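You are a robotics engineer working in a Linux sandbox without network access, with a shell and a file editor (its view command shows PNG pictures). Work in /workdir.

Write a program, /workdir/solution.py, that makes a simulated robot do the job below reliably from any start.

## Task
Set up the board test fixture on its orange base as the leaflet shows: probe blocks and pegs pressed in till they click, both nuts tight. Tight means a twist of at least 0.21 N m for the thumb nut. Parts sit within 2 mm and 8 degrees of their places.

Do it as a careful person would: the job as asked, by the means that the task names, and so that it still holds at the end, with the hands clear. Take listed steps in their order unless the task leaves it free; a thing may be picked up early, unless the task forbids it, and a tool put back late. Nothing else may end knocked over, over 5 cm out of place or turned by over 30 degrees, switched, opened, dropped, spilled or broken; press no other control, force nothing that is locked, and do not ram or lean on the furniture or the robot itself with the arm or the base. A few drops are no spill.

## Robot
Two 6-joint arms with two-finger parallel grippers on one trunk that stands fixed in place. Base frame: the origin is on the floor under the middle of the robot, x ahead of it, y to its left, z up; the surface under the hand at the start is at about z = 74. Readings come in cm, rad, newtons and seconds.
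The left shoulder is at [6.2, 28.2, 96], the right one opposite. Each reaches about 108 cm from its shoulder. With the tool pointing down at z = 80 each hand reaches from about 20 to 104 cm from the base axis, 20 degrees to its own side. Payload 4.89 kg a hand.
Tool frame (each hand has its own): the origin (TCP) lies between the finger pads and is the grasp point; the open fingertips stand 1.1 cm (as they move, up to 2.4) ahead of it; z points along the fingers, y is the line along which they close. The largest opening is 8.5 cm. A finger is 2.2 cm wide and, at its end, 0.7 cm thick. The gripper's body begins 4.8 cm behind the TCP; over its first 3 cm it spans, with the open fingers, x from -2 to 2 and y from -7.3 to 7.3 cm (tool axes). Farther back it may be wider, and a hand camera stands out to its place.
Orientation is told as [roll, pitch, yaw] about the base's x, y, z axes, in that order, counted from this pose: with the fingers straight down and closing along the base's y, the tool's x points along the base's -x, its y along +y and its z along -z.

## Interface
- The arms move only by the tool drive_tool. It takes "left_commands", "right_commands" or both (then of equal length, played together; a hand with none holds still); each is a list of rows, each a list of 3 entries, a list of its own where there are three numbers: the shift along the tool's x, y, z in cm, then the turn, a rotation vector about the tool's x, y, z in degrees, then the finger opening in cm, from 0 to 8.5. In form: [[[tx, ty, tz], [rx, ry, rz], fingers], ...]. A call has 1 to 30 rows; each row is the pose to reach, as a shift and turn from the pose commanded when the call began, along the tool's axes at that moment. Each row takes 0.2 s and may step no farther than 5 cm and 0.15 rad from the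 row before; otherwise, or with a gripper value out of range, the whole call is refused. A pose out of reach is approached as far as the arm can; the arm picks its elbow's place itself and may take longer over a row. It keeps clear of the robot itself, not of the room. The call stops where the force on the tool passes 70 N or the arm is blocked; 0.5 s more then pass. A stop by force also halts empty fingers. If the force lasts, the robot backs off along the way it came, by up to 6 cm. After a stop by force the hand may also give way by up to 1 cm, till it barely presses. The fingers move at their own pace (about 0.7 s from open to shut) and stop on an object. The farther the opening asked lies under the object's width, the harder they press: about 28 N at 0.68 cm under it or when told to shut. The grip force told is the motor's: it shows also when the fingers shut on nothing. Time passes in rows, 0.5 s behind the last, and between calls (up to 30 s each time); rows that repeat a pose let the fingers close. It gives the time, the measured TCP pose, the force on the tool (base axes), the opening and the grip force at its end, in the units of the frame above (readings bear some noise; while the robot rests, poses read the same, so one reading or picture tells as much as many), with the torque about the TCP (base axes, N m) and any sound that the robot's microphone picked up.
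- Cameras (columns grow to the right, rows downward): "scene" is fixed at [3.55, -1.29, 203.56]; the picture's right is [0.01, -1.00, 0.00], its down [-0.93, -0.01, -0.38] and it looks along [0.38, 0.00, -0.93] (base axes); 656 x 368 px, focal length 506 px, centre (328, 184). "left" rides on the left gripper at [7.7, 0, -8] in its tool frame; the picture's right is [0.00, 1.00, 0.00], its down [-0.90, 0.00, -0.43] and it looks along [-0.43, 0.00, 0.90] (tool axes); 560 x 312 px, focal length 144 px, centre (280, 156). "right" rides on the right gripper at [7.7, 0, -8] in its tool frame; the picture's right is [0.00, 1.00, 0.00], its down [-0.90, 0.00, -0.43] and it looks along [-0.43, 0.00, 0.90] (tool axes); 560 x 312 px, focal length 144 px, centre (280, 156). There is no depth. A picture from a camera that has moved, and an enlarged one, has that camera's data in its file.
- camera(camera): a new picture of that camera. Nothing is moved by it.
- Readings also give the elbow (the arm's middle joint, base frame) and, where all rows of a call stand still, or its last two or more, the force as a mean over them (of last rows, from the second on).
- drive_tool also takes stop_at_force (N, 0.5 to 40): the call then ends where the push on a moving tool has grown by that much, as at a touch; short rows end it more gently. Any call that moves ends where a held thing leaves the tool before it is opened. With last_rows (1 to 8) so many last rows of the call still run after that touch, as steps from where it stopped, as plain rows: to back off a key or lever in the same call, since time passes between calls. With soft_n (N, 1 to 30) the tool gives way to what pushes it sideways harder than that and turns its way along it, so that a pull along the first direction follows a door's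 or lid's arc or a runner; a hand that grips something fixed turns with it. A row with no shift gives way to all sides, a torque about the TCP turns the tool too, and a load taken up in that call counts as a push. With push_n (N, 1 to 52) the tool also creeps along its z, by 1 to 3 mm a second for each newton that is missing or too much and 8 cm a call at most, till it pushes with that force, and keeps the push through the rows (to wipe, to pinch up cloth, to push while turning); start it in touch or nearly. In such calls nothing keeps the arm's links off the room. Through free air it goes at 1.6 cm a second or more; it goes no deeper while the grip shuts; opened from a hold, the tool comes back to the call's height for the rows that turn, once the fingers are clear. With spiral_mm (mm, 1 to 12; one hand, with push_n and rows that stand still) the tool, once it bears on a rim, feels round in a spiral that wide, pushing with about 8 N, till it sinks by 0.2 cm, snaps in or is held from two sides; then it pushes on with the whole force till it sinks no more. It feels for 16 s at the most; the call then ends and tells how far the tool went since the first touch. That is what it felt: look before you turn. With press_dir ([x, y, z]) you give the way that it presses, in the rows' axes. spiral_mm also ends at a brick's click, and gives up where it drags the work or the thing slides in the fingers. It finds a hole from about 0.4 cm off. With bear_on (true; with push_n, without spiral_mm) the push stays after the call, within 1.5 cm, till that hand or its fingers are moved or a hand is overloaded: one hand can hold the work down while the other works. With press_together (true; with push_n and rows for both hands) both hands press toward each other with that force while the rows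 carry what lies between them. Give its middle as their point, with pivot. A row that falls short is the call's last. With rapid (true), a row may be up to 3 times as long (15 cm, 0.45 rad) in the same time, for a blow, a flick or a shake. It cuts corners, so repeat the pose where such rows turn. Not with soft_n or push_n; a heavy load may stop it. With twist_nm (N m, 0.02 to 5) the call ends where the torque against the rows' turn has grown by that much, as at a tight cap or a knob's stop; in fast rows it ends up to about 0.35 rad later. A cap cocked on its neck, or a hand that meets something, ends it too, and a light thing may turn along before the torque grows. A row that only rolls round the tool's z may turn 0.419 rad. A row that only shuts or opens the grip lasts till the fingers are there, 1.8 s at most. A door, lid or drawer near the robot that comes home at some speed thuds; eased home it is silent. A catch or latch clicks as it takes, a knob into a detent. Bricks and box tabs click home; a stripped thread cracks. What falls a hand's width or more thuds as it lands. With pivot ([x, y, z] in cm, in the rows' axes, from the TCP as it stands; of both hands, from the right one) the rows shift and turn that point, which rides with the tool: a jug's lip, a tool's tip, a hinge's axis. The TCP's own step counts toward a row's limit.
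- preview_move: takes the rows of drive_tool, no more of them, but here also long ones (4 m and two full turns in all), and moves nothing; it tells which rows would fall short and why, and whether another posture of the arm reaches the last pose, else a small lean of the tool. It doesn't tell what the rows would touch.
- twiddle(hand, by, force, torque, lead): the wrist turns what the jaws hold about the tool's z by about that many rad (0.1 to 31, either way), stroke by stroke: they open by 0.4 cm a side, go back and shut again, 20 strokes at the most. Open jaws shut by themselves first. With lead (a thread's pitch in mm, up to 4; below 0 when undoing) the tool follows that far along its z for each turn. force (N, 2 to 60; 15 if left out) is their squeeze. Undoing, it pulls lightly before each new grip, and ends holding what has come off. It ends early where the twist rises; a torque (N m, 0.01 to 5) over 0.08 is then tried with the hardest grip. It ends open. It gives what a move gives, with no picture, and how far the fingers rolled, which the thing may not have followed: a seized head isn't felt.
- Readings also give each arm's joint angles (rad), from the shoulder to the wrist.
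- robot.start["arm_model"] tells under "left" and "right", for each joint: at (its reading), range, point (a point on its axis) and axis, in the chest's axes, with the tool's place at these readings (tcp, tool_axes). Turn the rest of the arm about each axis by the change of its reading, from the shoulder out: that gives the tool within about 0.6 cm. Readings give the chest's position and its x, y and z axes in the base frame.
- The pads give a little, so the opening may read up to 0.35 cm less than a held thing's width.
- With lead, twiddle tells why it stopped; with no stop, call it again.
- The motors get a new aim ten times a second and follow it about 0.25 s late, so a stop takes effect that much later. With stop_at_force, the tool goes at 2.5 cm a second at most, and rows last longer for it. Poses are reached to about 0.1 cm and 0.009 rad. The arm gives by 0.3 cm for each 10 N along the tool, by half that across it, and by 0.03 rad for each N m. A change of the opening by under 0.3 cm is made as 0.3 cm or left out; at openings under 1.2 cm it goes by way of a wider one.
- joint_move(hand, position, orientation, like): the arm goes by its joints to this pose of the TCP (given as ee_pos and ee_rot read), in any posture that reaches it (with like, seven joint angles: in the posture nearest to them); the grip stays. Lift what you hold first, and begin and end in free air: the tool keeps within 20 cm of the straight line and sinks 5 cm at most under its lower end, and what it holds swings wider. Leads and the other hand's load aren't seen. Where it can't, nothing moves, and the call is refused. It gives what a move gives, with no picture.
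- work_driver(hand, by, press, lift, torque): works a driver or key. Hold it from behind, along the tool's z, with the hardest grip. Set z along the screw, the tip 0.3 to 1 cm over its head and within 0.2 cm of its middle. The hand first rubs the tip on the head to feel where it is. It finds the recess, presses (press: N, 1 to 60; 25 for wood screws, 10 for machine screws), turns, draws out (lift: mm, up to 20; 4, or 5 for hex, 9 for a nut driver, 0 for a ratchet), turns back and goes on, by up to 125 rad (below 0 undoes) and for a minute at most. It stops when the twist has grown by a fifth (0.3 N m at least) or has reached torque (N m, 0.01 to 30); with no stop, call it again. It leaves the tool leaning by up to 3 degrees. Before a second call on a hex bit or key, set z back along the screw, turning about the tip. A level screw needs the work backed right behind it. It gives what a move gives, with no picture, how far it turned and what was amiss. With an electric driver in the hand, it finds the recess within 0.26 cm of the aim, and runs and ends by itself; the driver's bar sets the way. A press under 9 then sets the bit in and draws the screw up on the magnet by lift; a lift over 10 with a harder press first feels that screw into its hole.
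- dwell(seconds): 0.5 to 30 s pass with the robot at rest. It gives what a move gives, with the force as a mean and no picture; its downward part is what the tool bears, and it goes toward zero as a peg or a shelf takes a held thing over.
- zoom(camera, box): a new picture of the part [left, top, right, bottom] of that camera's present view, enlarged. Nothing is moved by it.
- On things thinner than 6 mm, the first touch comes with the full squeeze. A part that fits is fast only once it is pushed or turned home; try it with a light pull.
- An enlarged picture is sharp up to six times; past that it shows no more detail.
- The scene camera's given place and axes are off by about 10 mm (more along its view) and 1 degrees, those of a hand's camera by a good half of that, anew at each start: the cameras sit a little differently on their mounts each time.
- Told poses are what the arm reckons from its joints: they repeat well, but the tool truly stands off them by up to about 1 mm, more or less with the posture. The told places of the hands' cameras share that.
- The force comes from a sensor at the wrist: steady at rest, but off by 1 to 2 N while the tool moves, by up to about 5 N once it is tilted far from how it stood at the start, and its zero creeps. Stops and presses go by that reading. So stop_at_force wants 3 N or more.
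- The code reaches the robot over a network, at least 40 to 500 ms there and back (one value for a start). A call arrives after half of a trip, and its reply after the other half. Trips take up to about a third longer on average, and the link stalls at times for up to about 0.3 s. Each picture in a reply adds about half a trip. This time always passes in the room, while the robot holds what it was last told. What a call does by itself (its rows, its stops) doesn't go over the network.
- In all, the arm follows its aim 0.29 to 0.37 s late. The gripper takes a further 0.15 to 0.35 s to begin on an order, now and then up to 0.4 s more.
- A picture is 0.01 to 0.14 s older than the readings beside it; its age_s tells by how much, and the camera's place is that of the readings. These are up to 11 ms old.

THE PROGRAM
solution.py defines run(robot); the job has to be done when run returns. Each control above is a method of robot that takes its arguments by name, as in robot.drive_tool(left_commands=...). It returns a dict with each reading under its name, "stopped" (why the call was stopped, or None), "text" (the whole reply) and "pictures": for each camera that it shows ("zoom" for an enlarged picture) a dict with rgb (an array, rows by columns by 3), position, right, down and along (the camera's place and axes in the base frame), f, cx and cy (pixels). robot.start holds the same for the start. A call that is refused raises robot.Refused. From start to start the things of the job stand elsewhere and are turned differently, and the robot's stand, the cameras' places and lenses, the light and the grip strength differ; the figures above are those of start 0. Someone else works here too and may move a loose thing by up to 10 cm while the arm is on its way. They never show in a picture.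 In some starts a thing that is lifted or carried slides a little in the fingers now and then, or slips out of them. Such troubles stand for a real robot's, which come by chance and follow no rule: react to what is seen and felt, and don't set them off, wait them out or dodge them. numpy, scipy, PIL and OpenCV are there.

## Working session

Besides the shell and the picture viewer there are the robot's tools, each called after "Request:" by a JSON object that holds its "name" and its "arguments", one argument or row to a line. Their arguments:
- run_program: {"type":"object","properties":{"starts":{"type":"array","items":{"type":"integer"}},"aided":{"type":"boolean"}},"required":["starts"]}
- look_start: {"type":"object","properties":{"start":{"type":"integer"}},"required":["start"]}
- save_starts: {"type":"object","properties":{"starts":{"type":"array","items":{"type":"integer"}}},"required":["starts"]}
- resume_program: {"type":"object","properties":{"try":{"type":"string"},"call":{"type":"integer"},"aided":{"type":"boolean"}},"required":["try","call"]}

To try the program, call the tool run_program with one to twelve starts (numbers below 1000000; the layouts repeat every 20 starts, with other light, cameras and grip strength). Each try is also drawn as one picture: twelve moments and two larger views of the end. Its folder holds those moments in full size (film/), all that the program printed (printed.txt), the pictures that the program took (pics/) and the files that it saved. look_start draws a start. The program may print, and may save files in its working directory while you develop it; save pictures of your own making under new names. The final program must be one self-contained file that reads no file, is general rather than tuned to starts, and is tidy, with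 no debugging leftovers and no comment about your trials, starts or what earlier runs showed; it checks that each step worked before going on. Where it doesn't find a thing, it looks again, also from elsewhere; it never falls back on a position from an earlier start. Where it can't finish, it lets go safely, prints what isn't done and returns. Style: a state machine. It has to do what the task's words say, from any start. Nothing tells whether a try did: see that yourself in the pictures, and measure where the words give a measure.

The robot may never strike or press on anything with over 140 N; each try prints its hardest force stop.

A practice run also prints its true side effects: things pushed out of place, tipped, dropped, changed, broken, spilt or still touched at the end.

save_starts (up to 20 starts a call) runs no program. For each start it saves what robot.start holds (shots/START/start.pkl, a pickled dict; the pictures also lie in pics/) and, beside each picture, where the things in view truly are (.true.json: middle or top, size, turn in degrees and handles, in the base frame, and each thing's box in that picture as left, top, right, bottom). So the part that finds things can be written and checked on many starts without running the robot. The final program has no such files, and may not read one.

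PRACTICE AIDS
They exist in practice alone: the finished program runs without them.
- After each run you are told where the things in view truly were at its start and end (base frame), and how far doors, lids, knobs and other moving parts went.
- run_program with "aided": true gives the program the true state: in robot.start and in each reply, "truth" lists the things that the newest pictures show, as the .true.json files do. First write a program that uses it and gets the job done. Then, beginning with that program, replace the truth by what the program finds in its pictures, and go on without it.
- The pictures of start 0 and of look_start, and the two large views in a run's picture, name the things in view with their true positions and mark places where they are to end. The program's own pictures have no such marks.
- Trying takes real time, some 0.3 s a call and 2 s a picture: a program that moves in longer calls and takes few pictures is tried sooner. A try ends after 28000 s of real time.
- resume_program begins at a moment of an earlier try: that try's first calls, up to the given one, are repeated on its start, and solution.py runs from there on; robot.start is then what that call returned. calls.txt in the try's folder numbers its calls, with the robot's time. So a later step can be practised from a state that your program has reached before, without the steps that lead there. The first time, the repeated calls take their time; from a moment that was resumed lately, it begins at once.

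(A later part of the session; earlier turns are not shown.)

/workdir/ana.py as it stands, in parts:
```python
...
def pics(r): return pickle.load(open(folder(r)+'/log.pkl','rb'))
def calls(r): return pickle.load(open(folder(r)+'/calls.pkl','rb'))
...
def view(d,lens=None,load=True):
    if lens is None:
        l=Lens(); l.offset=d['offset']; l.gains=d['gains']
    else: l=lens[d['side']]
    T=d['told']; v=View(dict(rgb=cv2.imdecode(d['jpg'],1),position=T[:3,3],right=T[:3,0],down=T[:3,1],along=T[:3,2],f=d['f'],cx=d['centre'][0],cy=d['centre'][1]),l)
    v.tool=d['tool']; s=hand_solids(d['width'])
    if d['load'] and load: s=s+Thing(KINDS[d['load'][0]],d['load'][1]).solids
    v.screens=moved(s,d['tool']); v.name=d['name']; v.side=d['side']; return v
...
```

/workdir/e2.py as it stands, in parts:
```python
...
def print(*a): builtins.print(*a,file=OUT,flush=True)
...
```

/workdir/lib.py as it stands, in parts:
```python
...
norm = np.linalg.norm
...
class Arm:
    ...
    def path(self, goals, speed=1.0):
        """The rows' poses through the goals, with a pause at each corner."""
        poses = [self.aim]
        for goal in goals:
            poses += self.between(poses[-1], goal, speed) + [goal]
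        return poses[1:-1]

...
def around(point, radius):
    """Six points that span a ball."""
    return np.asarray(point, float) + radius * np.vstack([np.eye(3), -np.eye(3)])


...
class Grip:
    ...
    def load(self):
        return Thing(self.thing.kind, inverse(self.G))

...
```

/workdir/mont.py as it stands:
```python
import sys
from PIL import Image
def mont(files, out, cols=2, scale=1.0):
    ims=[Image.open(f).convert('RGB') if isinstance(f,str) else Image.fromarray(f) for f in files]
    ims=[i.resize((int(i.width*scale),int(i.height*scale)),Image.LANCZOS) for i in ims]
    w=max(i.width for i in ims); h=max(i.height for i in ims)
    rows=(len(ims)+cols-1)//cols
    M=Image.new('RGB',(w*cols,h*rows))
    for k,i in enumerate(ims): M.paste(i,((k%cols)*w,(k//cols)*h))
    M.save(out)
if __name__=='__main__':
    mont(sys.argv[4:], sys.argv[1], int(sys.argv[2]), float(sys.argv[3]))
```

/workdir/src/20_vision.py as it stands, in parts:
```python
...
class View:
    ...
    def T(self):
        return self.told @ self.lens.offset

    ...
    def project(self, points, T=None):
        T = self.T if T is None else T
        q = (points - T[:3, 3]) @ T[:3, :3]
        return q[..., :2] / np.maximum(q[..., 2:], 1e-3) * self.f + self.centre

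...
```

```bash
cd /workdir && cat > t52.py <<'E'
from ana import *
r=sys.argv[1]; pt=np.array([float(x) for x in sys.argv[2].split(',')]); lo,hi=int(sys.argv[3]),int(sys.argv[4]); rad_=float(sys.argv[5]) if len(sys.argv)>5 else 5
L=pics(r); ims=[]
for k in range(lo,min(hi+1,len(L))):
    v=view(L[k]); uv=v.project(around(pt,rad_)); c=v.project(pt[None])[0]
    if (c>0).all() and (c<v.size).all() and (pt-v.eye)@v.T[:3,2]>0:
        h=int(np.ptp(uv,axis=0).max()/2)+1
        im=cv2.copyMakeBorder(np.ascontiguousarray(v.rgb),h,h,h,h,0)
        x,y=int(c[0])+h,int(c[1])+h
        im=cv2.resize(im[y-h:y+h,x-h:x+h],(300,300),interpolation=cv2.INTER_CUBIC); cv2.putText(im,f"{k} {L[k]['side'][0]}",(3,14),0,0.55,(255,255,0),1); ims.append(im)
print(len(ims)); mont(ims[:20],'v/a.png',5,1.0)
E
sed -n 1,212p src/20_vision.py; python t52.py 22_39 64.6,4.7,75.7 29 76
```

```text
# ---------------------------------------------------------------- pictures and fitting

def sample(image, uv):
    """Bilinear values of an image at pixel places of any array shape."""
    flat_uv = np.clip(uv.reshape(-1, 2) - 0.5, -9999, 9999).astype(np.float32)
    count = len(flat_uv)
    grid = np.zeros((count // 1024 + 1, 1024, 2), np.float32)
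    grid.reshape(-1, 2)[:count] = flat_uv
    values = cv2.remap(image, grid, None, cv2.INTER_LINEAR, borderMode=cv2.BORDER_CONSTANT)
    return values.reshape((-1,) + image.shape[2:])[:count].reshape(uv.shape[:-1] + image.shape[2:])


class Lens:
    """What is learnt about one camera: how it truly sits on its mount, and its colour cast."""

    def __init__(self):
        self.offset, self.base_views = np.eye(4), []
        self.gains = np.ones(3, np.float32)


class View:
    """One picture with its camera's place; screens are the fingers that stand in it."""

    def __init__(self, picture, lens, screens=()):
        self.rgb, self.lens, self.screens = np.asarray(picture["rgb"]), lens, list(screens)
        u, _, vt = np.linalg.svd(np.array([picture["right"], picture["down"], picture["along"]], float).T)
        self.told = pose(picture["position"], u @ vt)
        self.f, self.centre = float(picture["f"]), np.array([picture["cx"], picture["cy"]], float)
        self.size = np.array(self.rgb.shape[1::-1])
        self.tensors, self.smooth = {}, None

    @property
    def T(self):
        return self.told @ self.lens.offset

    @property
    def eye(self):
        return self.T[:3, 3]

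    def image(self):
        """The picture without its colour cast, scaled so that the bench is about 1."""
        if self.smooth is None:
            self.smooth = cv2.GaussianBlur(self.rgb.astype(np.float32), (0, 0), 0.7) / 120
        return self.smooth * self.lens.gains

    def project(self, points, T=None):
        T = self.T if T is None else T
        q = (points - T[:3, 3]) @ T[:3, :3]
        return q[..., :2] / np.maximum(q[..., 2:], 1e-3) * self.f + self.centre

    def ray(self, uv):
        uv = (np.asarray(uv, float) - self.centre) / self.f
        return np.concatenate([uv, np.ones(uv.shape[:-1] + (1,))], -1) @ self.T[:3, :3].T

    def on_level(self, uv, z):
        d = self.ray(uv)
        return self.eye + d * ((z - self.eye[2]) / d[..., 2:])

    def scale(self, point):
        """Pixels for one cm at a point."""
        T = self.T
        return self.f / max((point - T[:3, 3]) @ T[:3, 2], 1.0)

    def shows(self, points, solids=(), margin=2):
        points = np.atleast_2d(points)
        uv, eye = self.project(points), self.eye
        seen = ((uv > margin) & (uv < self.size - margin)).all(-1)
        for solid in itertools.chain(self.screens, solids):
            if seen.any():
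                seen &= ~solid.hides(points, eye)
        return seen

    def colours(self, points):
        return sample(self.image(), self.project(points))

    def glares(self, points):
        return sample(self.rgb, self.project(points)).max(-1) > 248

    def outline(self, shape, T, solids=()):
        """World points and tangents of the shape's edges that show in this picture."""
        edges = shape.outline(carry(inverse(T), self.eye))
        points, tangents = carry(T, edges[:, :3]), edges[:, 3:] @ T[:3, :3].T
        seen = self.shows(points, solids, 4) if len(points) else np.zeros(0, bool)
        return points[seen], tangents[seen]

    def normals(self, points, tangents):
        uv = self.project(points)
        t = unit(self.project(points + 0.01 * tangents) - uv)
        return uv, np.stack([t[..., 1], -t[..., 0]], -1)

    def edge_strength(self, uv, n, blur):
        """From 0 to 1: how well an edge with these normals shows at these pixels."""
        blur = max(1, round(blur * 2)) / 2
        if blur not in self.tensors:
            image = cv2.GaussianBlur(np.sqrt(self.image() + 0.02), (0, 0), blur)
            gain = math.hypot(blur, 1.2) * 2.5 / 8
            gx, gy = (cv2.Sobel(image, cv2.CV_32F, k, 1 - k) * gain for k in (1, 0))
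            self.tensors[blur] = np.stack([(gx * gx).mean(2), (gx * gy).mean(2), (gy * gy).mean(2)], -1)
        t = sample(self.tensors[blur], uv)
        across = t[..., 0] * n[..., 0] ** 2 + 2 * t[..., 1] * n[..., 0] * n[..., 1] + t[..., 2] * n[..., 1] ** 2
        step = np.sqrt(np.maximum(across - 2 * (t[..., 0] + t[..., 2] - across), 0))
        return step / (step + 0.08)

    def find_edges(self, points, tangents, reach):
        """For each model point the picture's edge within reach (pixels): place, normal, weight."""
        uv, n = self.normals(points, tangents)
        s = np.arange(-reach - 1.5, reach + 1.6, 0.5)
        along = np.stack([-n[:, 1], n[:, 0]], -1)
        grid = uv[:, None] + s[None, :, None] * n[:, None]
        image = self.image()
        profile = sum(sample(image, grid + k * along[:, None]) for k in (-1.5, 0, 1.5)) / 3
        step, s = norm(profile[:, 4:] - profile[:, :-4], axis=2), s[2:-2]
        peak = (step[:, 1:-1] >= step[:, :-2]) & (step[:, 1:-1] > step[:, 2:])
        worth = np.where(peak, np.sqrt(step[:, 1:-1]) * (1 - 0.5 * (s[1:-1] / (reach + 1)) ** 2), 0)
        k, rows = worth.argmax(1) + 1, np.arange(len(uv))
        a, b, c = step[rows, k - 1], step[rows, k], step[rows, k + 1]
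        offset = s[k] + 0.25 * np.clip((a - c) / np.minimum(a - 2 * b + c, -1e-6), -1, 1)
        inside = ((grid[:, [0, -1]] > 1) & (grid[:, [0, -1]] < self.size - 1)).all((1, 2))
        weight = np.clip((b - 0.04) / 0.15, 0, 1) * (worth.max(1) > 0) * inside
        return uv + offset[:, None] * n, n, weight


def snap(view, shape, T, radius, solids=(), normal=UP):
    """The pose, slid by up to radius in the plane with this normal, where the edges show best."""
    points, tangents = view.outline(shape, T, solids)
    if len(points) < 8:
        return T
    keep = slice(None, None, len(points) // 120 + 1)
    uv, n = view.normals(points[keep], tangents[keep])
    middle = points.mean(0)
    reach = radius * view.scale(middle)
    step = max(1.0, reach / 16)
    s = np.arange(-round(reach / step), round(reach / step) + 1) * step
    shifts = np.stack(np.meshgrid(s, s), -1).reshape(-1, 2)
    score = view.edge_strength(uv + shifts[:, None], n, 0.6 * step + 0.4).mean(1)
    ray = view.ray(view.project(middle) + shifts[np.argmax(score - 0.02 * norm(shifts, axis=1) / reach)])
    return shifted(T, view.eye + ray * ((middle - view.eye) @ normal) / (ray @ normal) - middle)


ANY_WAY = (3, 3, 3, 0.5, 0.5, 0.5)
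ON_LEVEL = (3, 3, 0, 0, 0, 0.5)


def fit(views, shape, T, freedom, solids=(), reaches=(0.25, 0.12, 0.06, 0.04), axes=np.eye(3)):
    """Fits a pose to the pictures' edges; gives it with the share of the edges that agree.

    Freedom tells how far the pose may be off along and about the axes; 0 fixes that way.
    """
    freedom, total, share = np.array(freedom, float), np.zeros(6), 0.0
    free = freedom > 0
    for reach in reaches:
        found = []
        for view in views:
            points, tangents = view.outline(shape, T, solids)
            if len(points) >= 6:
                pixels = max(2.0, reach * view.scale(points.mean(0)))
                found.append((view, carry(inverse(T), points), pixels) + view.find_edges(points, tangents, pixels))
        if not found:
            return T, 0.0
        for _ in range(4):
            rows, misses, weights, agree = [], [], [], []
            for view, own, pixels, uv, n, weight in found:
                C, points = view.T, carry(T, own)
                q = (points - C[:3, 3]) @ C[:3, :3]
                miss = ((q[:, :2] / q[:, 2:] * view.f + view.centre - uv) * n).sum(1)
                g = (np.c_[n, -(n * q[:, :2]).sum(1) / q[:, 2]] * view.f / q[:, 2:]) @ C[:3, :3].T
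                rows.append(np.c_[g @ axes, np.cross(points - T[:3, 3], g) @ axes])
                misses.append(miss)
                weights.append(weight / (1 + (miss / (0.3 * pixels)) ** 2) ** 2 * min(1.0, 30 / len(miss)))
                agree.append((weight > 0.1) & (np.abs(miss) < max(1.0, 0.03 * view.f / q[:, 2].mean())))
            J, miss, w = np.vstack(rows)[:, free], np.concatenate(misses), np.concatenate(weights)
            prior = 1 / freedom[free] ** 2
            step = np.zeros(6)
            step[free] = -np.linalg.solve(J.T @ (J * w[:, None]) + np.diag(prior), J.T @ (w * miss) + prior * total[free])
            total += step
            T = pose(T[:3, 3] + axes @ step[:3], turn(axes @ step[3:]) @ T[:3, :3])
            share = float(np.concatenate(agree).mean())
    return T, share


def calibrate(views, base):
    """Finds how a hand camera sits on its mount from its views of the base; gives the base's pose or None."""
    lens = views[0].lens

    def unpack(x):
        return pose(x[:3], turn(x[3:6])), flat(x[6], x[7], TABLE_Z + BASE_HEIGHT, x[8])

    def misses(x):
        offset, T = unpack(x)
        edges = [((view.project(carry(T, own), view.told @ offset) - uv) * n).sum(1) * weight
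                 for view, own, uv, n, weight in found]
        return np.concatenate(edges + [x[:3], x[3:6] / 0.01])

    x = np.r_[np.zeros(6), base[:2, 3], yaw_of(base)]
    for radius, reaches in ((2.0, (0.6, 0.45, 0.3, 0.2)), (1.0, (0.3, 0.2)), (0.4, (0.2,))):
        found = []
        for view in views:
            T = snap(view, BASE, base, radius)
            T, _ = fit([view], BASE, T, (3, 3, 2, 0.02, 0.02, 0.1), reaches=reaches)
            T, share = fit([view], BASE, T, (1, 1, 1, 0.1, 0.1, 0.1))
            points, tangents = view.outline(BASE, T)
            if share > 0.6 and len(points) > 120 and gap(T, base) < 2 * radius:
                found.append((view, carry(inverse(T), points)) + view.find_edges(points, tangents, 2.0))
        if len(found) < 2:
            return None
        best = least_squares(misses, x, loss="soft_l1", f_scale=0.5)
        x = best.x
        lens.offset, base = unpack(x)
    yaws = [yaw_and_lean(view.tool[:3, :3])[0] for view, *_ in found]
    return base if len(found) >= 4 and np.ptp(yaws) > 1.1 and np.median(np.abs(best.fun)) < 1.0 else None

27
```

View /workdir/v/a.png

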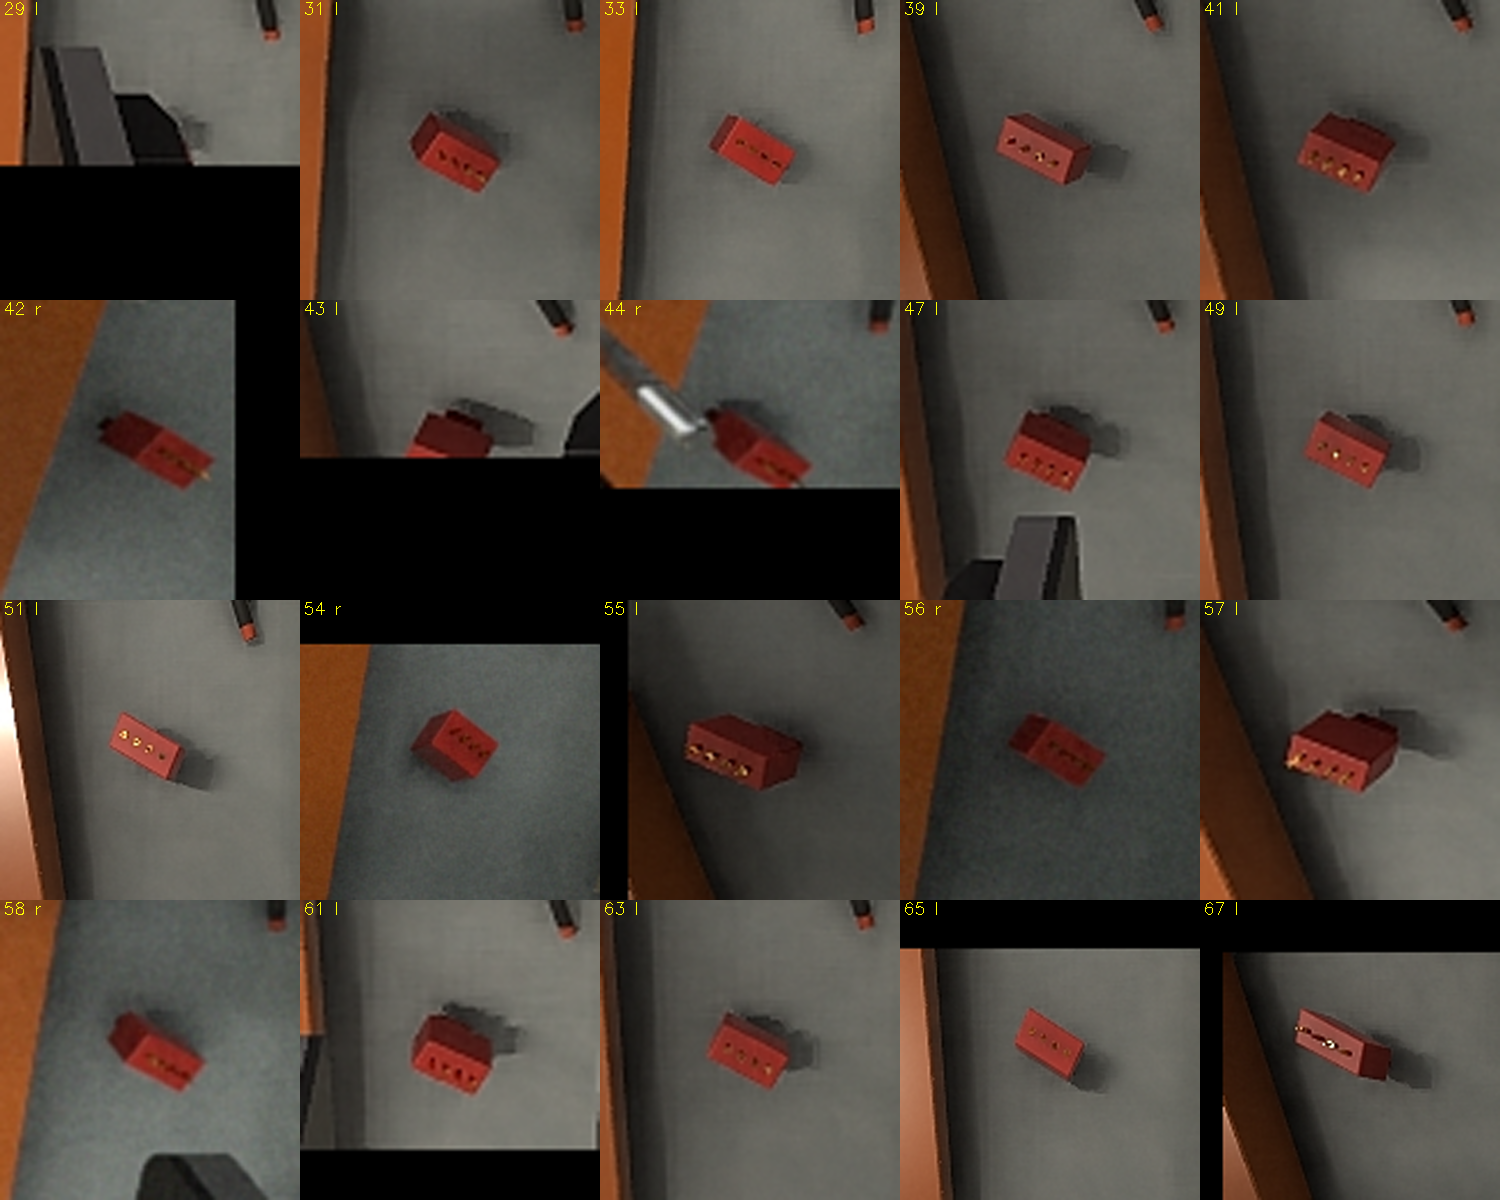

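```bash
cd /workdir && cat src/30_find.py
```

```text
# ---------------------------------------------------------------- finding the parts

# Each colour as ramps: its hue with the spread, then saturation and value as (none, full) or (none, full, full, none).
COLOURS = {"red": ((358, 12), (0.2, 0.4), (0.15, 0.3)),
           "orange": ((21, 11), (0.2, 0.4), (0.15, 0.3)),
           "yellow": ((47, 13), (0.2, 0.4), (0.15, 0.3)),
           "green": ((135, 32), (0.2, 0.4), (0.15, 0.3)),
           "blue": ((220, 25), (0.2, 0.4), (0.15, 0.3)),
           "reddish": ((3, 20), (0.1, 0.3), (0.1, 0.2)),
           "cream": ((42, 30), (0.02, 0.07, 0.3, 0.45), (0.45, 0.7)),
           "white": (None, (-1, 0, 0.2, 0.35), (0.7, 1.0)),
           "slate": (None, (-1, 0, 0.15, 0.3), (-1, 0, 0.95, 1.15)),
           "dark": (None, (-1, 0), (-1, 0, 0.62, 0.85)),
           "not dark": (None, (-1, 0), (0.45, 0.7))}


def likeness(rgb, colour):
    """From 0 to 1: how much the values look like a named colour."""
    hsv = cv2.cvtColor(np.maximum(rgb, 1e-4).astype(np.float32).reshape(1, -1, 3), cv2.COLOR_RGB2HSV).reshape(rgb.shape)
    hue, *ramps = COLOURS[colour]
    like = 1.0 if hue is None else np.clip(1.5 - np.abs((hsv[..., 0] - hue[0] + 180) % 360 - 180) / hue[1], 0, 1)
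    for k, ramp in enumerate(ramps, 1):
        like = like * np.interp(hsv[..., k], ramp, (0, 1, 1, 0)[:len(ramp)])
    return like


def balance(views, base):
    """Takes a camera's colour cast and exposure out, by the bench around the base."""
    grid = np.array([(x, y, 0) for x in range(-20, 12) for y in range(-34, 36)]) + (*base[:2, 3], TABLE_Z)
    colours = np.vstack([view.colours(grid[view.shows(grid)]) for view in views if view.shows(grid).any()])
    tints = colours / np.maximum(colours.mean(1, keepdims=True), 0.01)
    off = norm(tints - np.median(tints, 0), axis=1)
    views[0].lens.gains *= (0.97, 1.01, 1.02) / np.median(colours[off <= max(0.05, np.percentile(off, 20))], 0)


def blobs(mask, least=1):
    """Middles and areas of a mask's patches."""
    _, _, stats, middles = cv2.connectedComponentsWithStats(mask.astype(np.uint8))
    keep = stats[1:, 4] >= least
    return middles[1:][keep] + 0.5, stats[1:, 4][keep]


def colour_spots(view, colour, z, low, high):
    """Places at height z of the patches of a colour whose area lies between low and high (cm2)."""
    middles, areas = blobs(likeness(view.image(), colour) > 0.5, 3)
    spots = []
    for uv, area in zip(middles, areas):
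        if view.ray(uv)[2] < -0.3:
            p, px, py = view.on_level(uv + np.array([[0, 0], [1, 0], [0, 1]]), z)
            if low < area * norm(np.cross(px - p, py - p)) < high:
                spots.append(p)
    return spots


def find_base(view, table):
    """The base's pose from its coloured slot marks, or None."""
    z = table + BASE_HEIGHT
    spots = {colour: colour_spots(view, colour, z, 1.5, 9) for colour in ("green", "blue", "yellow")}
    marks = {colour: [(x + i, y + j, 0) for i, j in corners(0.62, 1.15)] for colour, (x, y) in SLOTS.items()}
    marks["orange"] = [(x, y, 0) for x in (-6, -3, 0, 3, 6, 9.5) for y in (-4.5, 4.5)]
    best, best_score = None, 0.6
    for one, other in itertools.combinations(spots, 2):
        own = np.subtract(SLOTS[other], SLOTS[one])
        for a, b in itertools.product(spots[one], spots[other]):
            if abs(norm(b - a) / norm(own) - 1) < 0.2:
                yaw = math.atan2(b[1] - a[1], b[0] - a[0]) - math.atan2(own[1], own[0])
                T = pose((a + b) / 2 - turn_z(yaw) @ np.r_[np.add(SLOTS[one], SLOTS[other]) / 2, 0], turn_z(yaw))
                score = np.mean([likeness(view.colours(carry(T, p)), colour).mean() for colour, p in marks.items()])
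                if score > best_score:
                    best, best_score = T, score
    if best is None:
        return None
    return fit([view], BASE, best, (3, 3, 1, 0, 0, 0.5), reaches=(0.6, 0.4, 0.25, 0.15))[0]


class Chart:
    """A grid over a part of the bench, on which pictures are laid as seen from above."""

    def __init__(self, low, high, pitch=0.15):
        self.low, self.pitch = np.array(low[:2], float), pitch
        x, y = (np.arange(low[k], high[k], pitch) for k in (0, 1))
        self.xy = np.stack(np.meshgrid(x, y, indexing="ij"), -1)
        self.size = self.xy.shape[:2]

    def cells(self, points):
        return np.round((np.asarray(points)[..., :2] - self.low) / self.pitch).astype(int)

    def covers(self, points):
        """The cells under the points' hull."""
        mask = np.zeros(self.size, np.uint8)
        cv2.fillConvexPoly(mask, cv2.convexHull(self.cells(points)[:, ::-1].astype(np.int32)), 1)
        return mask > 0

    def ground(self, supports):
        """The height of what a thing would rest on, for each cell."""
        z = np.full(self.size, TABLE_Z)
        for solid in supports:
            points = solid.corners()
            z = np.where(self.covers(points), np.maximum(z, points[:, 2].max()), z)
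        return z

    def layers(self, views, z, solids):
        """For each view that shows some of the surface z: its window, colours and weights."""
        points = np.dstack([self.xy, np.broadcast_to(z, self.size)])
        coarse = points[::5, ::5]
        for view in views:
            seen = view.shows(coarse.reshape(-1, 3), solids, 6).reshape(coarse.shape[:2])
            if seen.sum() > 20:
                weight = seen * (unit(view.eye - coarse)[..., 2] ** 2 * view.f / norm(view.eye - coarse, axis=-1)) ** 2
                weight = cv2.erode(weight.astype(np.float32), np.ones((2, 2)))
                i, j = np.nonzero(seen)
                window = np.s_[5 * i.min():5 * i.max() + 1, 5 * j.min():5 * j.max() + 1]
                yield window, view.colours(points[window]), weight.repeat(5, 0).repeat(5, 1)[window]

    def mosaic(self, views, z, solids):
        """The colours on the surface z, and which cells were seen."""
        colours, total = np.zeros(self.size + (3,), np.float32), np.zeros(self.size, np.float32)
        for window, layer, weight in self.layers(views, z, solids):
            colours[window] += layer * weight[..., None] ** 2
            total[window] += weight ** 2
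        return colours / np.maximum(total, 1e-6)[..., None], total > 0

    def patches(self, mask, least):
        """The places of each patch of the mask that is at least so large (cm2), the largest first."""
        count, labels, stats, _ = cv2.connectedComponentsWithStats(mask.astype(np.uint8))
        order = sorted(range(1, count), key=lambda k: -stats[k, 4])
        return [self.xy[labels == k] for k in order if stats[k, 4] * self.pitch ** 2 >= least]

    def edge_field(self, views, z, solids):
        """The edges on the surface z as complex numbers: strength, and twice the normal's angle."""
        field, total = np.zeros(self.size, np.complex64), np.zeros(self.size, np.float32)
        for window, colours, weight in self.layers(views, z, solids):
            image = cv2.GaussianBlur(np.sqrt(colours + 0.02), (0, 0), 0.6)
            slope = cv2.Sobel(image, cv2.CV_32F, 0, 1) + 1j * cv2.Sobel(image, cv2.CV_32F, 1, 0)
            edge = (slope ** 2).mean(2)
            step = np.sqrt(np.abs(edge)) / 3
            field[window] += weight * edge / (9 * (step + 1e-6) * (step + 0.05))
            total[window] += weight
        return field / np.maximum(total, 1e-6)


def sweep(chart, views, shape, rest, yaws, ground, solids, count):
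    """The poses that best match the pictures' edges, of a shape that rests as given at any place and yaw."""
    middle = carry(rest, shape.middle)
    edges = shape.outline(carry(inverse(rest), middle + (0, 0.01, 500)))
    points, tangents = carry(rest, edges[:, :3]), edges[:, 3:] @ rest[:3, :3].T
    level = np.median(points[:, 2])
    keep = (np.abs(points[:, 2] - level) < 0.7) & (np.abs(tangents[:, 2]) < 0.9)
    points, angles = points[keep] - middle, np.arctan2(tangents[keep, 1], tangents[keep, 0])
    size = [fft.next_fast_len(n) for n in chart.size]
    spectrum = fft.fft2(chart.edge_field(views, ground + level, solids), size)
    best, best_yaw = np.zeros(size, np.float32), np.zeros(size, np.float32)
    for yaw in yaws:
        pattern = np.zeros(size, np.complex64)
        cells = np.round((points @ turn_z(yaw).T)[:, :2] / chart.pitch).astype(int) % size
        np.add.at(pattern, tuple(cells.T), -np.exp(2j * (angles + yaw)) / len(angles))
        score = fft.ifft2(spectrum * fft.fft2(pattern).conj()).real
        best_yaw[score > best] = yaw
        best = np.maximum(best, score)
    best = best[:chart.size[0], :chart.size[1]]
    peaks = np.argwhere((best == cv2.dilate(best, np.ones((7, 7)))) & (best > 0.15))
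    peaks = peaks[np.argsort(-best[tuple(peaks.T)])][:count]
    return [(float(best[i, j]), flat(*chart.xy[i, j], ground[i, j], best_yaw[i, j]) @ shifted(rest, -middle * (1, 1, 0)))
            for i, j in peaks]


def best_views(views, point, count):
    """The views that show a point largest."""
    showing = [view for view in views if view.shows(point, margin=12)[0]]
    return sorted(showing, key=lambda view: norm(view.eye - point) / view.f)[:count]


def colour_match(views, kind, T, solids):
    """From 0 to 1: how well the kind's colours show at this pose."""
    matches = []
    for colour, own in kind.marks:
        points = carry(T, own)
        seen = [(view, view.shows(points, solids)) for view in views]
        likes = [np.maximum(likeness(view.colours(points[shown]), colour), 0.7 * view.glares(points[shown])).mean()
                 for view, shown in seen if shown.any()]
        matches.append(np.mean(sorted(likes)[len(likes) // 2:]) if likes else 0.5)
    return float(np.mean(matches))


def edge_match(views, shape, T, solids):
    """From 0 to 1: how well the shape's edges show at this pose; less where most of them are out of sight."""
    strengths, in_sight = [], 0.0
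    for view in views:
        points, tangents = view.outline(shape, T, solids)
        if len(points) >= 6:
            strengths.append(view.edge_strength(*view.normals(points, tangents), 1.0))
            in_sight = max(in_sight, len(points) / len(shape.outline(carry(inverse(T), view.eye))))
    return float(np.concatenate(strengths).mean()) * min(1.0, in_sight / 0.6) ** 2 if strengths else 0.0


def board_guesses(views):
    """Poses of the board, at any tilt, from the corners of its green; glare may hide one end."""
    for view in views:
        image = view.image()
        green = (likeness(image, "green") > 0.5) & (image[..., 1] - image[..., 2] > 0.4 * (image[..., 1] - image[..., 0]))
        green = cv2.morphologyEx(green.astype(np.uint8), cv2.MORPH_CLOSE, np.ones((5, 5)))
        for contour in cv2.findContours(green, cv2.RETR_EXTERNAL, cv2.CHAIN_APPROX_SIMPLE)[0]:
            hull = cv2.convexHull(contour)
            if len(hull) < 4 or cv2.contourArea(contour) < max(300, 0.4 * cv2.contourArea(hull)):
                continue
            uv = cv2.approxPolyN(hull.astype(np.float32), 4).reshape(-1, 2) + 0.5
            if len(uv) != 4 or view.ray(uv)[:, 2].max() > -0.2:
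                continue
            places = view.on_level(uv, TABLE_Z + 2)
            sides = np.roll(places, -1, 0) - places
            order = np.arange(4) if np.cross(sides[0], sides[1])[2] < 0 else np.arange(4)[::-1]
            if norm(places[order[1]] - places[order[0]]) > norm(places[order[2]] - places[order[1]]):
                order = np.roll(order, 1)
            if not 35 < norm(np.cross(sides[0], sides[1])) < 140:
                continue
            rays = ((uv[order] - view.centre) / view.f).astype(float)
            for low, high in ((-6.8, 6.8), (-4.5, 6.8), (-6.8, 4.5)):
                own = np.array([(high, 2.8, 0), (high, -2.8, 0), (low, -2.8, 0), (low, 2.8, 0)])
                for spin, shift in zip(*cv2.solvePnPGeneric(own, rays, np.eye(3), None, flags=cv2.SOLVEPNP_IPPE)[1:3]):
                    T = view.T @ pose(shift.ravel(), turn(spin))
                    if np.isfinite(T).all() and tilt_of(T) < 0.9 and -3 < T[2, 3] - TABLE_Z < 11:
                        T, share = fit([view], BOARD, T, ANY_WAY, reaches=(0.5, 0.35, 0.2, 0.1))
                        if share > 0.55 and tilt_of(T) < 0.9:
                            yield T
```

```bash
cd /workdir && f(){ grep -v "pic [0-9]* \(left\|right\)$" runs/022_start$1/log.txt | cut -c1-200 | grep -B$3 -A$4 "$2"; echo ......; }; f 27 "No board" 4 0; f 27 "No peg is within" 4 0;  f 32 "No bridge" 4 0; f 33 "locate: there is no" 7 4; for s in 27 32; do grep -A22 take_stock runs/022_start$s/log.txt | grep -E "^        (board|bridge|peg)|take_stock"; done
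```

```text
== check [post 7] t=316 cpu=26 call=208
    misfit: 0.0670128360858389 post [55.75 -3.02 77.25] yaw -90.0 tilt 0.0 score 0.74
== choose [board 8] t=316 cpu=26 call=209
    plan: False
!! No board is within reach; looking again.
......
      #448 drive_tool 1  t=1079 r p=[54.9   6.87 90.79] F=[-0.3  0.5 -0.6] Mz=0.00 w=2.99 g=0 
    misfit: 0.10286974950763342 peg [54.92  6.83 84.71] yaw -90.1 tilt 0.0 score 0.38
== choose [peg 16] t=1079 cpu=58 call=449
    plan: False
!! No peg is within reach; looking again.
......
== check [sleeve 10] t=388 cpu=33 call=260
    misfit: 0.13567566962147473 sleeve [51.17 -6.47 82.48] yaw -87.4 tilt 0.0 score 0.41
== choose [bridge 11] t=388 cpu=33 call=261
    plan: False
!! No bridge is within reach; looking again.
......
      #339 drive_tool 1  t=1001 r p=[80.48  4.79 86.17] F=[ 0.7 -0.8  1.1] Mz=0.00 w=4.16 g=0 
      #340 drive_tool 3  t=1002 r p=[80.49  4.79 89.75] F=[ 0.7 -0.4  0.6] Mz=0.00 w=4.16 g=0 
== check [nut 13] t=1002 cpu=37 call=340
    misfit: 0.08903547738442552 nut [80.51  4.67 84.83] yaw 11.0 tilt 0.0 score 0.68
== choose [peg 14] t=1002 cpu=37 call=341
    plan: True left peg at [51.08 28.21 74.56] tilt 45 w 1.4 open 2.6 cost 0.61 final True [67.83  0.67 84.8 ]
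== locate [peg 14] t=1002 cpu=38 call=341
!! locate: there is no clear way
== recover [peg 14] t=1002 cpu=38 call=341
      #342 dwell 0 {'seconds': 1.0} t=1006 r p=[80.49  4.79 89.77] F=[ 0.9 -0.7  0.7] Mz=-0.01 w=4.16 g=0 
      #343 drive_tool 1  t=1007 r p=[80.49  4.79 89.77] F=[ 1.1 -0.5  0.6] Mz=0.00 w=4.16 g=0 
      #344 drive_tool 3  t=1009 r p=[80.47  4.81 93.34] F=[-1.  -0.4  0.2] Mz=0.00 w=4.16 g=0 
--
      #438 drive_tool 6 {'stop_at_force': 7} t=1181 l p=[ 60.04 -10.75  76.88] F=[ 0.4 -1.8 -0.2] Mz=-0.02 w=1.40 g=30 
      #439 drive_tool 1  t=1182 l p=[ 59.99 -10.74  76.91] F=[ 0.5 -1.8 -0.2] Mz=-0.01 w=1.40 g=30 
      #440 drive_tool 1  t=1184 l p=[ 60.   -10.73  76.89] F=[ 0.6 -1.7 -0.3] Mz=0.00 w=2.28 g=0 
      #441 drive_tool 3  t=1186 l p=[ 60.99 -11.69  80.22] F=[ 0.4 -1.5 -1.1] Mz=-0.03 w=2.28 g=0 
== choose [peg 16] t=1186 cpu=53 call=441
    plan: True right peg at [58.59 -9.29 74.56] tilt 45 w 1.4 open 2.6 cost 0.34 final True [75.76  2.32 84.8 ]
== locate [peg 16] t=1186 cpu=54 call=441
!! locate: there is no clear way
== recover [peg 16] t=1186 cpu=54 call=441
      #442 dwell 0 {'seconds': 1.0} t=1188 l p=[ 60.99 -11.67  80.23] F=[ 0.5 -1.4 -1.1] Mz=-0.03 w=2.28 g=0 
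      #443 drive_tool 1  t=1190 l p=[ 60.99 -11.67  80.23] F=[ 0.3 -1.5 -1.1] Mz=-0.03 w=2.55 g=0 
      #444 drive_tool 3  t=1192 l p=[ 61.92 -12.73  83.51] F=[ 0.  -1.2 -1. ] Mz=-0.05 w=2.55 g=0 
......
    take_stock: 
        bridge [36.18  5.27 76.8 ] yaw 69.8 tilt 0.0 0.89
        board [ 60.44 -14.23  75.8 ] yaw -2.5 tilt 21.4 0.82
        peg [45.62 12.87 74.87] yaw 86.0 tilt 83.0 0.74
        peg [31.89 35.54 74.87] yaw -3.4 tilt 83.0 0.73
        peg [66.12  9.71 74.87] yaw 106.3 tilt 83.0 0.72
        peg [56.81 16.91 74.87] yaw 179.2 tilt 83.0 0.53
    take_stock: 
        bridge [36.17  5.25 76.8 ] yaw 69.7 tilt 0.0 0.92
        board [ 60.44 -14.22  75.74] yaw -2.5 tilt 21.4 0.78
        peg [45.61 12.9  74.87] yaw 86.1 tilt 83.0 0.80
        peg [66.12  9.68 74.87] yaw 105.9 tilt 83.0 0.77
        peg [31.88 35.54 74.87] yaw -3.4 tilt 83.0 0.75
        peg [56.71 16.36 74.87] yaw 171.3 tilt 83.0 0.56
    take_stock: 
        peg [45.62 12.87 74.87] yaw 85.9 tilt 83.0 0.68
    take_stock: 
        peg [56.67 16.12 74.87] yaw 168.0 tilt 83.0 0.51
    take_stock: 
        bridge [39.2   2.92 76.8 ] yaw 88.0 tilt 0.0 0.91
        board [ 59.91 -20.47  75.55] yaw -174.7 tilt 20.9 0.82
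        peg [77.2  21.89 74.87] yaw 138.0 tilt 83.0 0.68
        peg [46.36 34.27 74.87] yaw 162.6 tilt 83.0 0.68
        peg [67.32 23.91 74.87] yaw -161.3 tilt 83.0 0.66
        peg [33.57  3.13 74.87] yaw -148.1 tilt 83.0 0.65
    take_stock: 
        bridge [39.21  2.92 76.8 ] yaw 88.0 tilt 0.0 0.91
        peg [77.21 21.92 74.87] yaw 138.1 tilt 83.0 0.69
        peg [46.36 34.24 74.87] yaw 162.6 tilt 83.0 0.68
        peg [67.32 23.92 74.87] yaw -161.2 tilt 83.0 0.65
        peg [33.55  3.08 74.87] yaw -147.9 tilt 83.0 0.63
```

```bash
cd /workdir && cat held.py && cat > t53.py <<'E'
from ana import *
import os
for d in sorted(glob.glob('runs/0[12]*_start*')):
    if not os.path.exists(d+'/calls.pkl'): continue
    try: C=pickle.load(open(d+'/calls.pkl','rb'))
    except Exception as e: continue
    last={}; out=[]
    for c in C:
        for t in c.get('truth') or []:
            p=np.array(t.get('middle',t.get('top')),float); n=t['name']
            if n in last and norm(p-last[n][0])>0.7:
                out.append((n,last[n][1],c['n'],last[n][0],p))
            last[n]=(p,c['n'])
    if last and d.startswith('runs/022_start3'):
        print(d,len(C),list(last)[:30] if d.endswith('30') else '')
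        seen=set()
        for n,a,b,p,q in out:
            if n in seen: continue
            seen.add(n)
            near=min(norm(np.array(c[s+'_ee_pos'])-p) for c in C if a<=c['n']<=b for s in ('left','right') if s+'_ee_pos' in c)
            if near>4: print('   ',n,a,b,p,q,round(near,1))
E
python t53.py
```

```text
from ana import *
NAMES={'post':'support post','board':'main board','bridge':'pressure bridge','sleeve':'spacer sleeve','peg':'pressure peg','nut':'thumb nut'}
def tname(n): return NAMES.get(n,n.replace(' block',' probe block'))
def rows(r):
    C=calls(r); out=[]
    for c in C:
        if c['load'] and c['side']+'_ee_pos' in c and c['state'] in ('pick','carry','seat'):
            T=read_pose(c,c['side']); th=Thing(KINDS[c['load'][0]],T@c['load'][1])
            tt=[t for t in c.get('truth',[]) if t['name']==tname(c['load'][0])]
            if not tt: continue
            t=min(tt,key=lambda t:norm(t['centre']-th.middle))
            e=t['centre']-th.middle
            if norm(e)>3: continue
            out.append((c['n'],c['state'],c['load'][0],e@T[:3,:3],t['tilt'],np.degrees(tilt_of(th.T)),t['yaw'],np.degrees(yaw_of(th.T))))
    return out
if __name__=='__main__':
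    last=None
    for n,st,name,e,tilt,mt,yaw,my in rows(sys.argv[1]):
        if last is None or last[0]!=name or st=='pick' or norm(e-last[1])>0.13 or abs(tilt-last[2])>1:
            print(n,st,name,e,'tilt',tilt,f'{mt:.0f}','yaw',yaw,f'{my:.1f}'); last=(name,e,tilt)
runs/022_start30 481 ['fixture base', 'support post', 'main board', 'pressure bridge', 'spacer sleeve', 'blue probe block', 'red probe block', 'green probe block', 'yellow probe block', 'pressure peg']
runs/022_start32 508 
runs/022_start33 536 
runs/022_start36 472 
runs/022_start38 502 
runs/022_start39 225 
```

```bash
cd /workdir && cat > t53.py <<'E'
from ana import *
import os
for d in sorted(glob.glob('runs/0[12]*_start*')):
    if not os.path.exists(d+'/calls.pkl') or not os.path.exists(d+'/start.pkl'): continue
    try: C=pickle.load(open(d+'/calls.pkl','rb')); S=pickle.load(open(d+'/start.pkl','rb'))
    except Exception as e: continue
    if not S.get('truth'): continue
    known=[(t['name'],np.array(t['centre'],float)) for t in S['truth']]
    ev=[]; tcp=[]
    for c in C:
        tcp+=[np.array(c[s+'_ee_pos']) for s in ('left','right') if s+'_ee_pos' in c]
        for t in c.get('truth') or []:
            p=np.array(t['centre'],float); n=t['name']
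            same=[q for m,q in known if m==n]
            if not same or min(norm(p-q) for q in same)>0.8:
                near=min(norm(x-p) for x in tcp[-12:])
                if near>7: ev.append((c['n'],c['state'],n,p,round(min([norm(p-q) for q in same]+[99]),1)))
                known.append((n,p))
    print(d,len(S['truth']),ev[:5])
E
python t53.py | cut -c1-400
```

```text
runs/019_start0 16 [(723, 'carry', 'blue probe block', array([64.4, -2.7, 77.9]), np.float64(0.8)), (756, 'carry', 'fixture base', array([64.4, -1.9, 83.8]), np.float64(4.3)), (756, 'carry', 'support post', array([61.9, -6.4, 79.7]), np.float64(1.7)), (756, 'carry', 'support post', array([66.1, -6.8, 79.7]), np.float64(1.3)), (756, 'carry', 'main board', array([64.4, -2.4, 84.4]), np.float64(2.5))
runs/020_start11 16 []
runs/020_start2 16 []
runs/020_start3 16 []
runs/020_start4 16 [(353, 'tighten', 'green probe block', array([67.8, -5.3, 77.9]), np.float64(0.8))]
runs/020_start6 16 []
runs/022_start21 16 []
runs/022_start22 16 []
runs/022_start25 16 [(443, 'carry', 'pressure peg', array([63.8,  0.8, 82.3]), np.float64(1.5)), (563, 'seat', 'pressure peg', array([76.8,  4.9, 75.3]), np.float64(12.7)), (564, 'recover', 'pressure peg', array([78.5,  3.8, 74.6]), np.float64(2.1))]
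runs/022_start27 16 []
runs/022_start28 16 []
runs/022_start29 16 []
runs/022_start30 16 []
runs/022_start32 16 [(323, 'seat', 'yellow probe block', array([49.9,  3.8, 77.9]), np.float64(0.8))]
runs/022_start33 16 []
runs/022_start36 16 []
runs/022_start38 16 []
runs/022_start39 16 [(58, 'carry', 'red probe block', array([64.6,  4.7, 75.7]), np.float64(13.2))]
```

```bash
cd /workdir && grep -v "pic [0-9]* \(left\|right\)$" runs/022_start33/log.txt | cut -c1-170 | awk '/== choose \[peg 16\]/{p=1} p' | head -40; python - <<'E'
from ana import *
C={c['n']:c for c in calls('22_33')}
for n in (340,420,425,441): 
    c=C.get(n); print(n,c.get('left_ee_pos'),c.get('right_ee_pos'))
E
```

```text
== choose [peg 16] t=1157 cpu=50 call=426
    plan: True left peg at [52.94 16.42 74.56] tilt 60 w 1.4 open 2.6 cost 0.15 final False [ 60.34 -11.05  74.87]
== locate [peg 16] t=1157 cpu=52 call=426
      #427 drive_tool 6  t=1161 l p=[60.47 18.   86.97] F=[ 0.  -0.1 -0.2] Mz=0.02 w=2.99 g=0 
    refit: True peg [54.34 14.4  74.87] yaw 125.3 tilt 83.0 score 0.64
    plan: True left peg at [52.9  16.42 74.56] tilt 60 w 1.4 open 2.6 cost 0.06 final False [ 60.34 -11.05  74.87]
      #429 drive_tool 6  t=1165 l p=[54.93 13.53 80.27] F=[ 1.  -2.  -0.1] Mz=0.01 w=2.60 g=0 
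    refit: True peg [54.33 14.45 74.87] yaw 125.3 tilt 83.0 score 0.67
== pick [peg 16] t=1165 cpu=53 call=430
      #431 drive_tool 1  t=1167 l p=[54.84 13.76 79.8 ] F=[ 0.8 -1.9 -0.2] Mz=0.01 w=2.60 g=0 
      #432 drive_tool 7 {'stop_at_force': 8} t=1169 l p=[54.09 14.75 76.92] F=[ 0.5 -1.7 -0.5] Mz=-0.01 w=2.60 g=0 
      #433 drive_tool 1  t=1170 l p=[54.1  14.74 76.93] F=[ 0.7 -1.7 -0.6] Mz=0.00 w=2.60 g=0 
      #434 drive_tool 1  t=1172 l p=[54.1  14.74 76.93] F=[ 0.6 -1.8 -0.6] Mz=0.01 w=1.40 g=30 
      #435 drive_tool 5  t=1174 l p=[54.11 14.7  78.53] F=[ 0.8 -1.6 -1. ] Mz=0.00 w=1.40 g=30 
== carry [peg 16] t=1174 cpu=53 call=435
      #436 drive_tool 12  t=1178 l p=[ 60.22 -10.8   77.64] F=[ 0.7 -0.9 -0.3] Mz=0.03 w=1.40 g=30 
== seat [peg 16] t=1178 cpu=53 call=436
      #437 drive_tool 1  t=1179 l p=[ 60.12 -10.75  77.53] F=[ 0.8 -1.2 -0.6] Mz=0.00 w=1.40 g=30 
      #438 drive_tool 6 {'stop_at_force': 7} t=1181 l p=[ 60.04 -10.75  76.88] F=[ 0.4 -1.8 -0.2] Mz=-0.02 w=1.40 g=30 
      #439 drive_tool 1  t=1182 l p=[ 59.99 -10.74  76.91] F=[ 0.5 -1.8 -0.2] Mz=-0.01 w=1.40 g=30 
      #440 drive_tool 1  t=1184 l p=[ 60.   -10.73  76.89] F=[ 0.6 -1.7 -0.3] Mz=0.00 w=2.28 g=0 
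      #441 drive_tool 3  t=1186 l p=[ 60.99 -11.69  80.22] F=[ 0.4 -1.5 -1.1] Mz=-0.03 w=2.28 g=0 
== choose [peg 16] t=1186 cpu=53 call=441
    plan: True right peg at [58.59 -9.29 74.56] tilt 45 w 1.4 open 2.6 cost 0.34 final True [75.76  2.32 84.8 ]
== locate [peg 16] t=1186 cpu=54 call=441
!! locate: there is no clear way
== recover [peg 16] t=1186 cpu=54 call=441
      #442 dwell 0 {'seconds': 1.0} t=1188 l p=[ 60.99 -11.67  80.23] F=[ 0.5 -1.4 -1.1] Mz=-0.03 w=2.28 g=0 
      #443 drive_tool 1  t=1190 l p=[ 60.99 -11.67  80.23] F=[ 0.3 -1.5 -1.1] Mz=-0.03 w=2.55 g=0 
      #444 drive_tool 3  t=1192 l p=[ 61.92 -12.73  83.51] F=[ 0.  -1.2 -1. ] Mz=-0.05 w=2.55 g=0 
== survey [peg 16] t=1192 cpu=54 call=444
      #445 drive_tool 3  t=1194 l p=[ 62.04 -12.71  92.97] F=[ 0.3 -1.7 -1. ] Mz=-0.03 w=2.55 g=0 
      #446 drive_tool 9  t=1196 l p=[50.26 19.11 98.1 ] F=[ 0.2  0.1 -0.2] Mz=0.00 w=2.55 g=0 
      #449 drive_tool 3  t=1199 l p=[60.27 19.09 97.96] F=[ 0.2  0.  -0.2] Mz=0.00 w=2.55 g=0 
      #452 drive_tool 3  t=1202 l p=[71.25 19.15 97.94] F=[-0.1  0.  -0.2] Mz=0.01 w=2.55 g=0 
      #455 drive_tool 3  t=1204 l p=[81.23 19.19 97.99] F=[-0.1 -0.3 -0.1] Mz=0.00 w=2.55 g=0 
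      #458 drive_tool 5  t=1207 l p=[81.19 39.2  98.01] F=[-0.2 -0.4 -0.3] Mz=0.00 w=2.55 g=0 
      #461 drive_tool 3  t=1210 l p=[71.23 39.07 97.95] F=[-0.2 -0.2 -0.2] Mz=-0.01 w=2.55 g=0 
      #464 drive_tool 3  t=1213 l p=[60.22 39.09 97.96] F=[-0.3 -0.3 -0.1] Mz=0.00 w=2.55 g=0 
      #467 drive_tool 3  t=1215 l p=[50.24 39.   97.96] F=[ 0.3 -0.2 -0.3] Mz=0.01 w=2.55 g=0 
340 [38.04, 49.98, 104.04] [80.49, 4.79, 89.75]
420 [66.6, 7.29, 89.67] [38.0, -49.92, 104.14]
425 [67.27, 3.97, 90.79] [38.01, -49.92, 104.14]
441 [60.99, -11.69, 80.22] [38.01, -49.92, 104.13]
```

```bash
cd /workdir && for f in runs/0*/log.txt; do awk -v f=$f '/^== /{st=$0} /left the tool|no longer in the fingers/{ if ($0 ~ /#/ ) print f, st, substr($0,1,110)}' $f | head -3; done | cut -c1-220; for s in 21 22 25 27 28 29 30 32 33 36 38; do echo == $s; python held.py 22_$s | awk '{ if ($2!="pick") print }' | python -c "
import sys,re
for l in sys.stdin:
    m=re.search(r'\[(.*?)\]',l); e=[float(x) for x in m.group(1).split()]
    a=l.split('tilt')[1].split()
    if abs(e[0])>0.3 or abs(e[1])>0.3 or abs(float(a[0])-float(a[1]))>5 : print('   ',l.strip())
" | head -8; done
```

```text
runs/019_start0/log.txt == carry [nut 16] t=1498 cpu=78 call=688       #689 drive_tool 5  t=1500 r p=[63.7   7.26 92.99] F=[ 0.4 -0.4 -0.1] Mz=-0.01 w=0.00 g=23 stopped in row
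runs/019_start0/log.txt == carry [nut 16] t=1544 cpu=87 call=722       #723 drive_tool 5  t=1546 l p=[63.53  7.44 93.01] F=[ 0.6 -0.2 -0.2] Mz=-0.02 w=0.00 g=23 stopped in row
runs/019_start0/log.txt == carry [nut 16] t=1597 cpu=98 call=759       #760 drive_tool 3  t=1599 r p=[65.44  3.87 92.43] F=[-1.5 11.8  0.6] Mz=-0.02 w=2.92 g=28 stopped in row
runs/020_start3/log.txt == carry [nut 13] t=781 cpu=31 call=338       #339 drive_tool 13  t=782 l p=[ 38.06 -32.93  92.5 ] F=[0.  0.1 0.6] Mz=-0.05 w=0.00 g=19 heard: thud|st
runs/022_start25/log.txt == seat [peg 15] t=1158 cpu=61 call=497       #504 drive_tool 2 {'push_n': 5, 'spiral_mm': 4} t=1186 l p=[63.23 -1.   88.01] F=[0.2 0.5 3.5] Mz=0.06 w
runs/022_start39/log.txt == carry [red block 0] t=107 cpu=21 call=57       #58 drive_tool 16  t=111 l p=[66.37  1.67 92.46] F=[-0.4 -0.6 -0.5] Mz=0.01 w=0.00 g=30 stopped in row 1
== 21
    246 seat peg [ 0.35  0.03 -0.05] tilt 83 83 yaw -77.0 -2.3
    306 seat bridge [0.01 0.04 0.  ] tilt 6 0 yaw -89.0 90.4
== 22
== 25
    447 seat peg [-2.52  0.21  1.11] tilt 0 0 yaw -118.0 -117.3
    562 seat peg [-0.55 -0.02 -0.4 ] tilt 1 0 yaw 171.0 -177.7
== 27
== 28
== 29
== 30
== 32
== 33
    252 carry sleeve [ 0.03 -0.03 -0.18] tilt 135 45 yaw 136.0 -64.4
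    254 carry sleeve [-0.03 -0.   -0.23] tilt 180 0 yaw 131.0 -64.3
== 36
== 38
```

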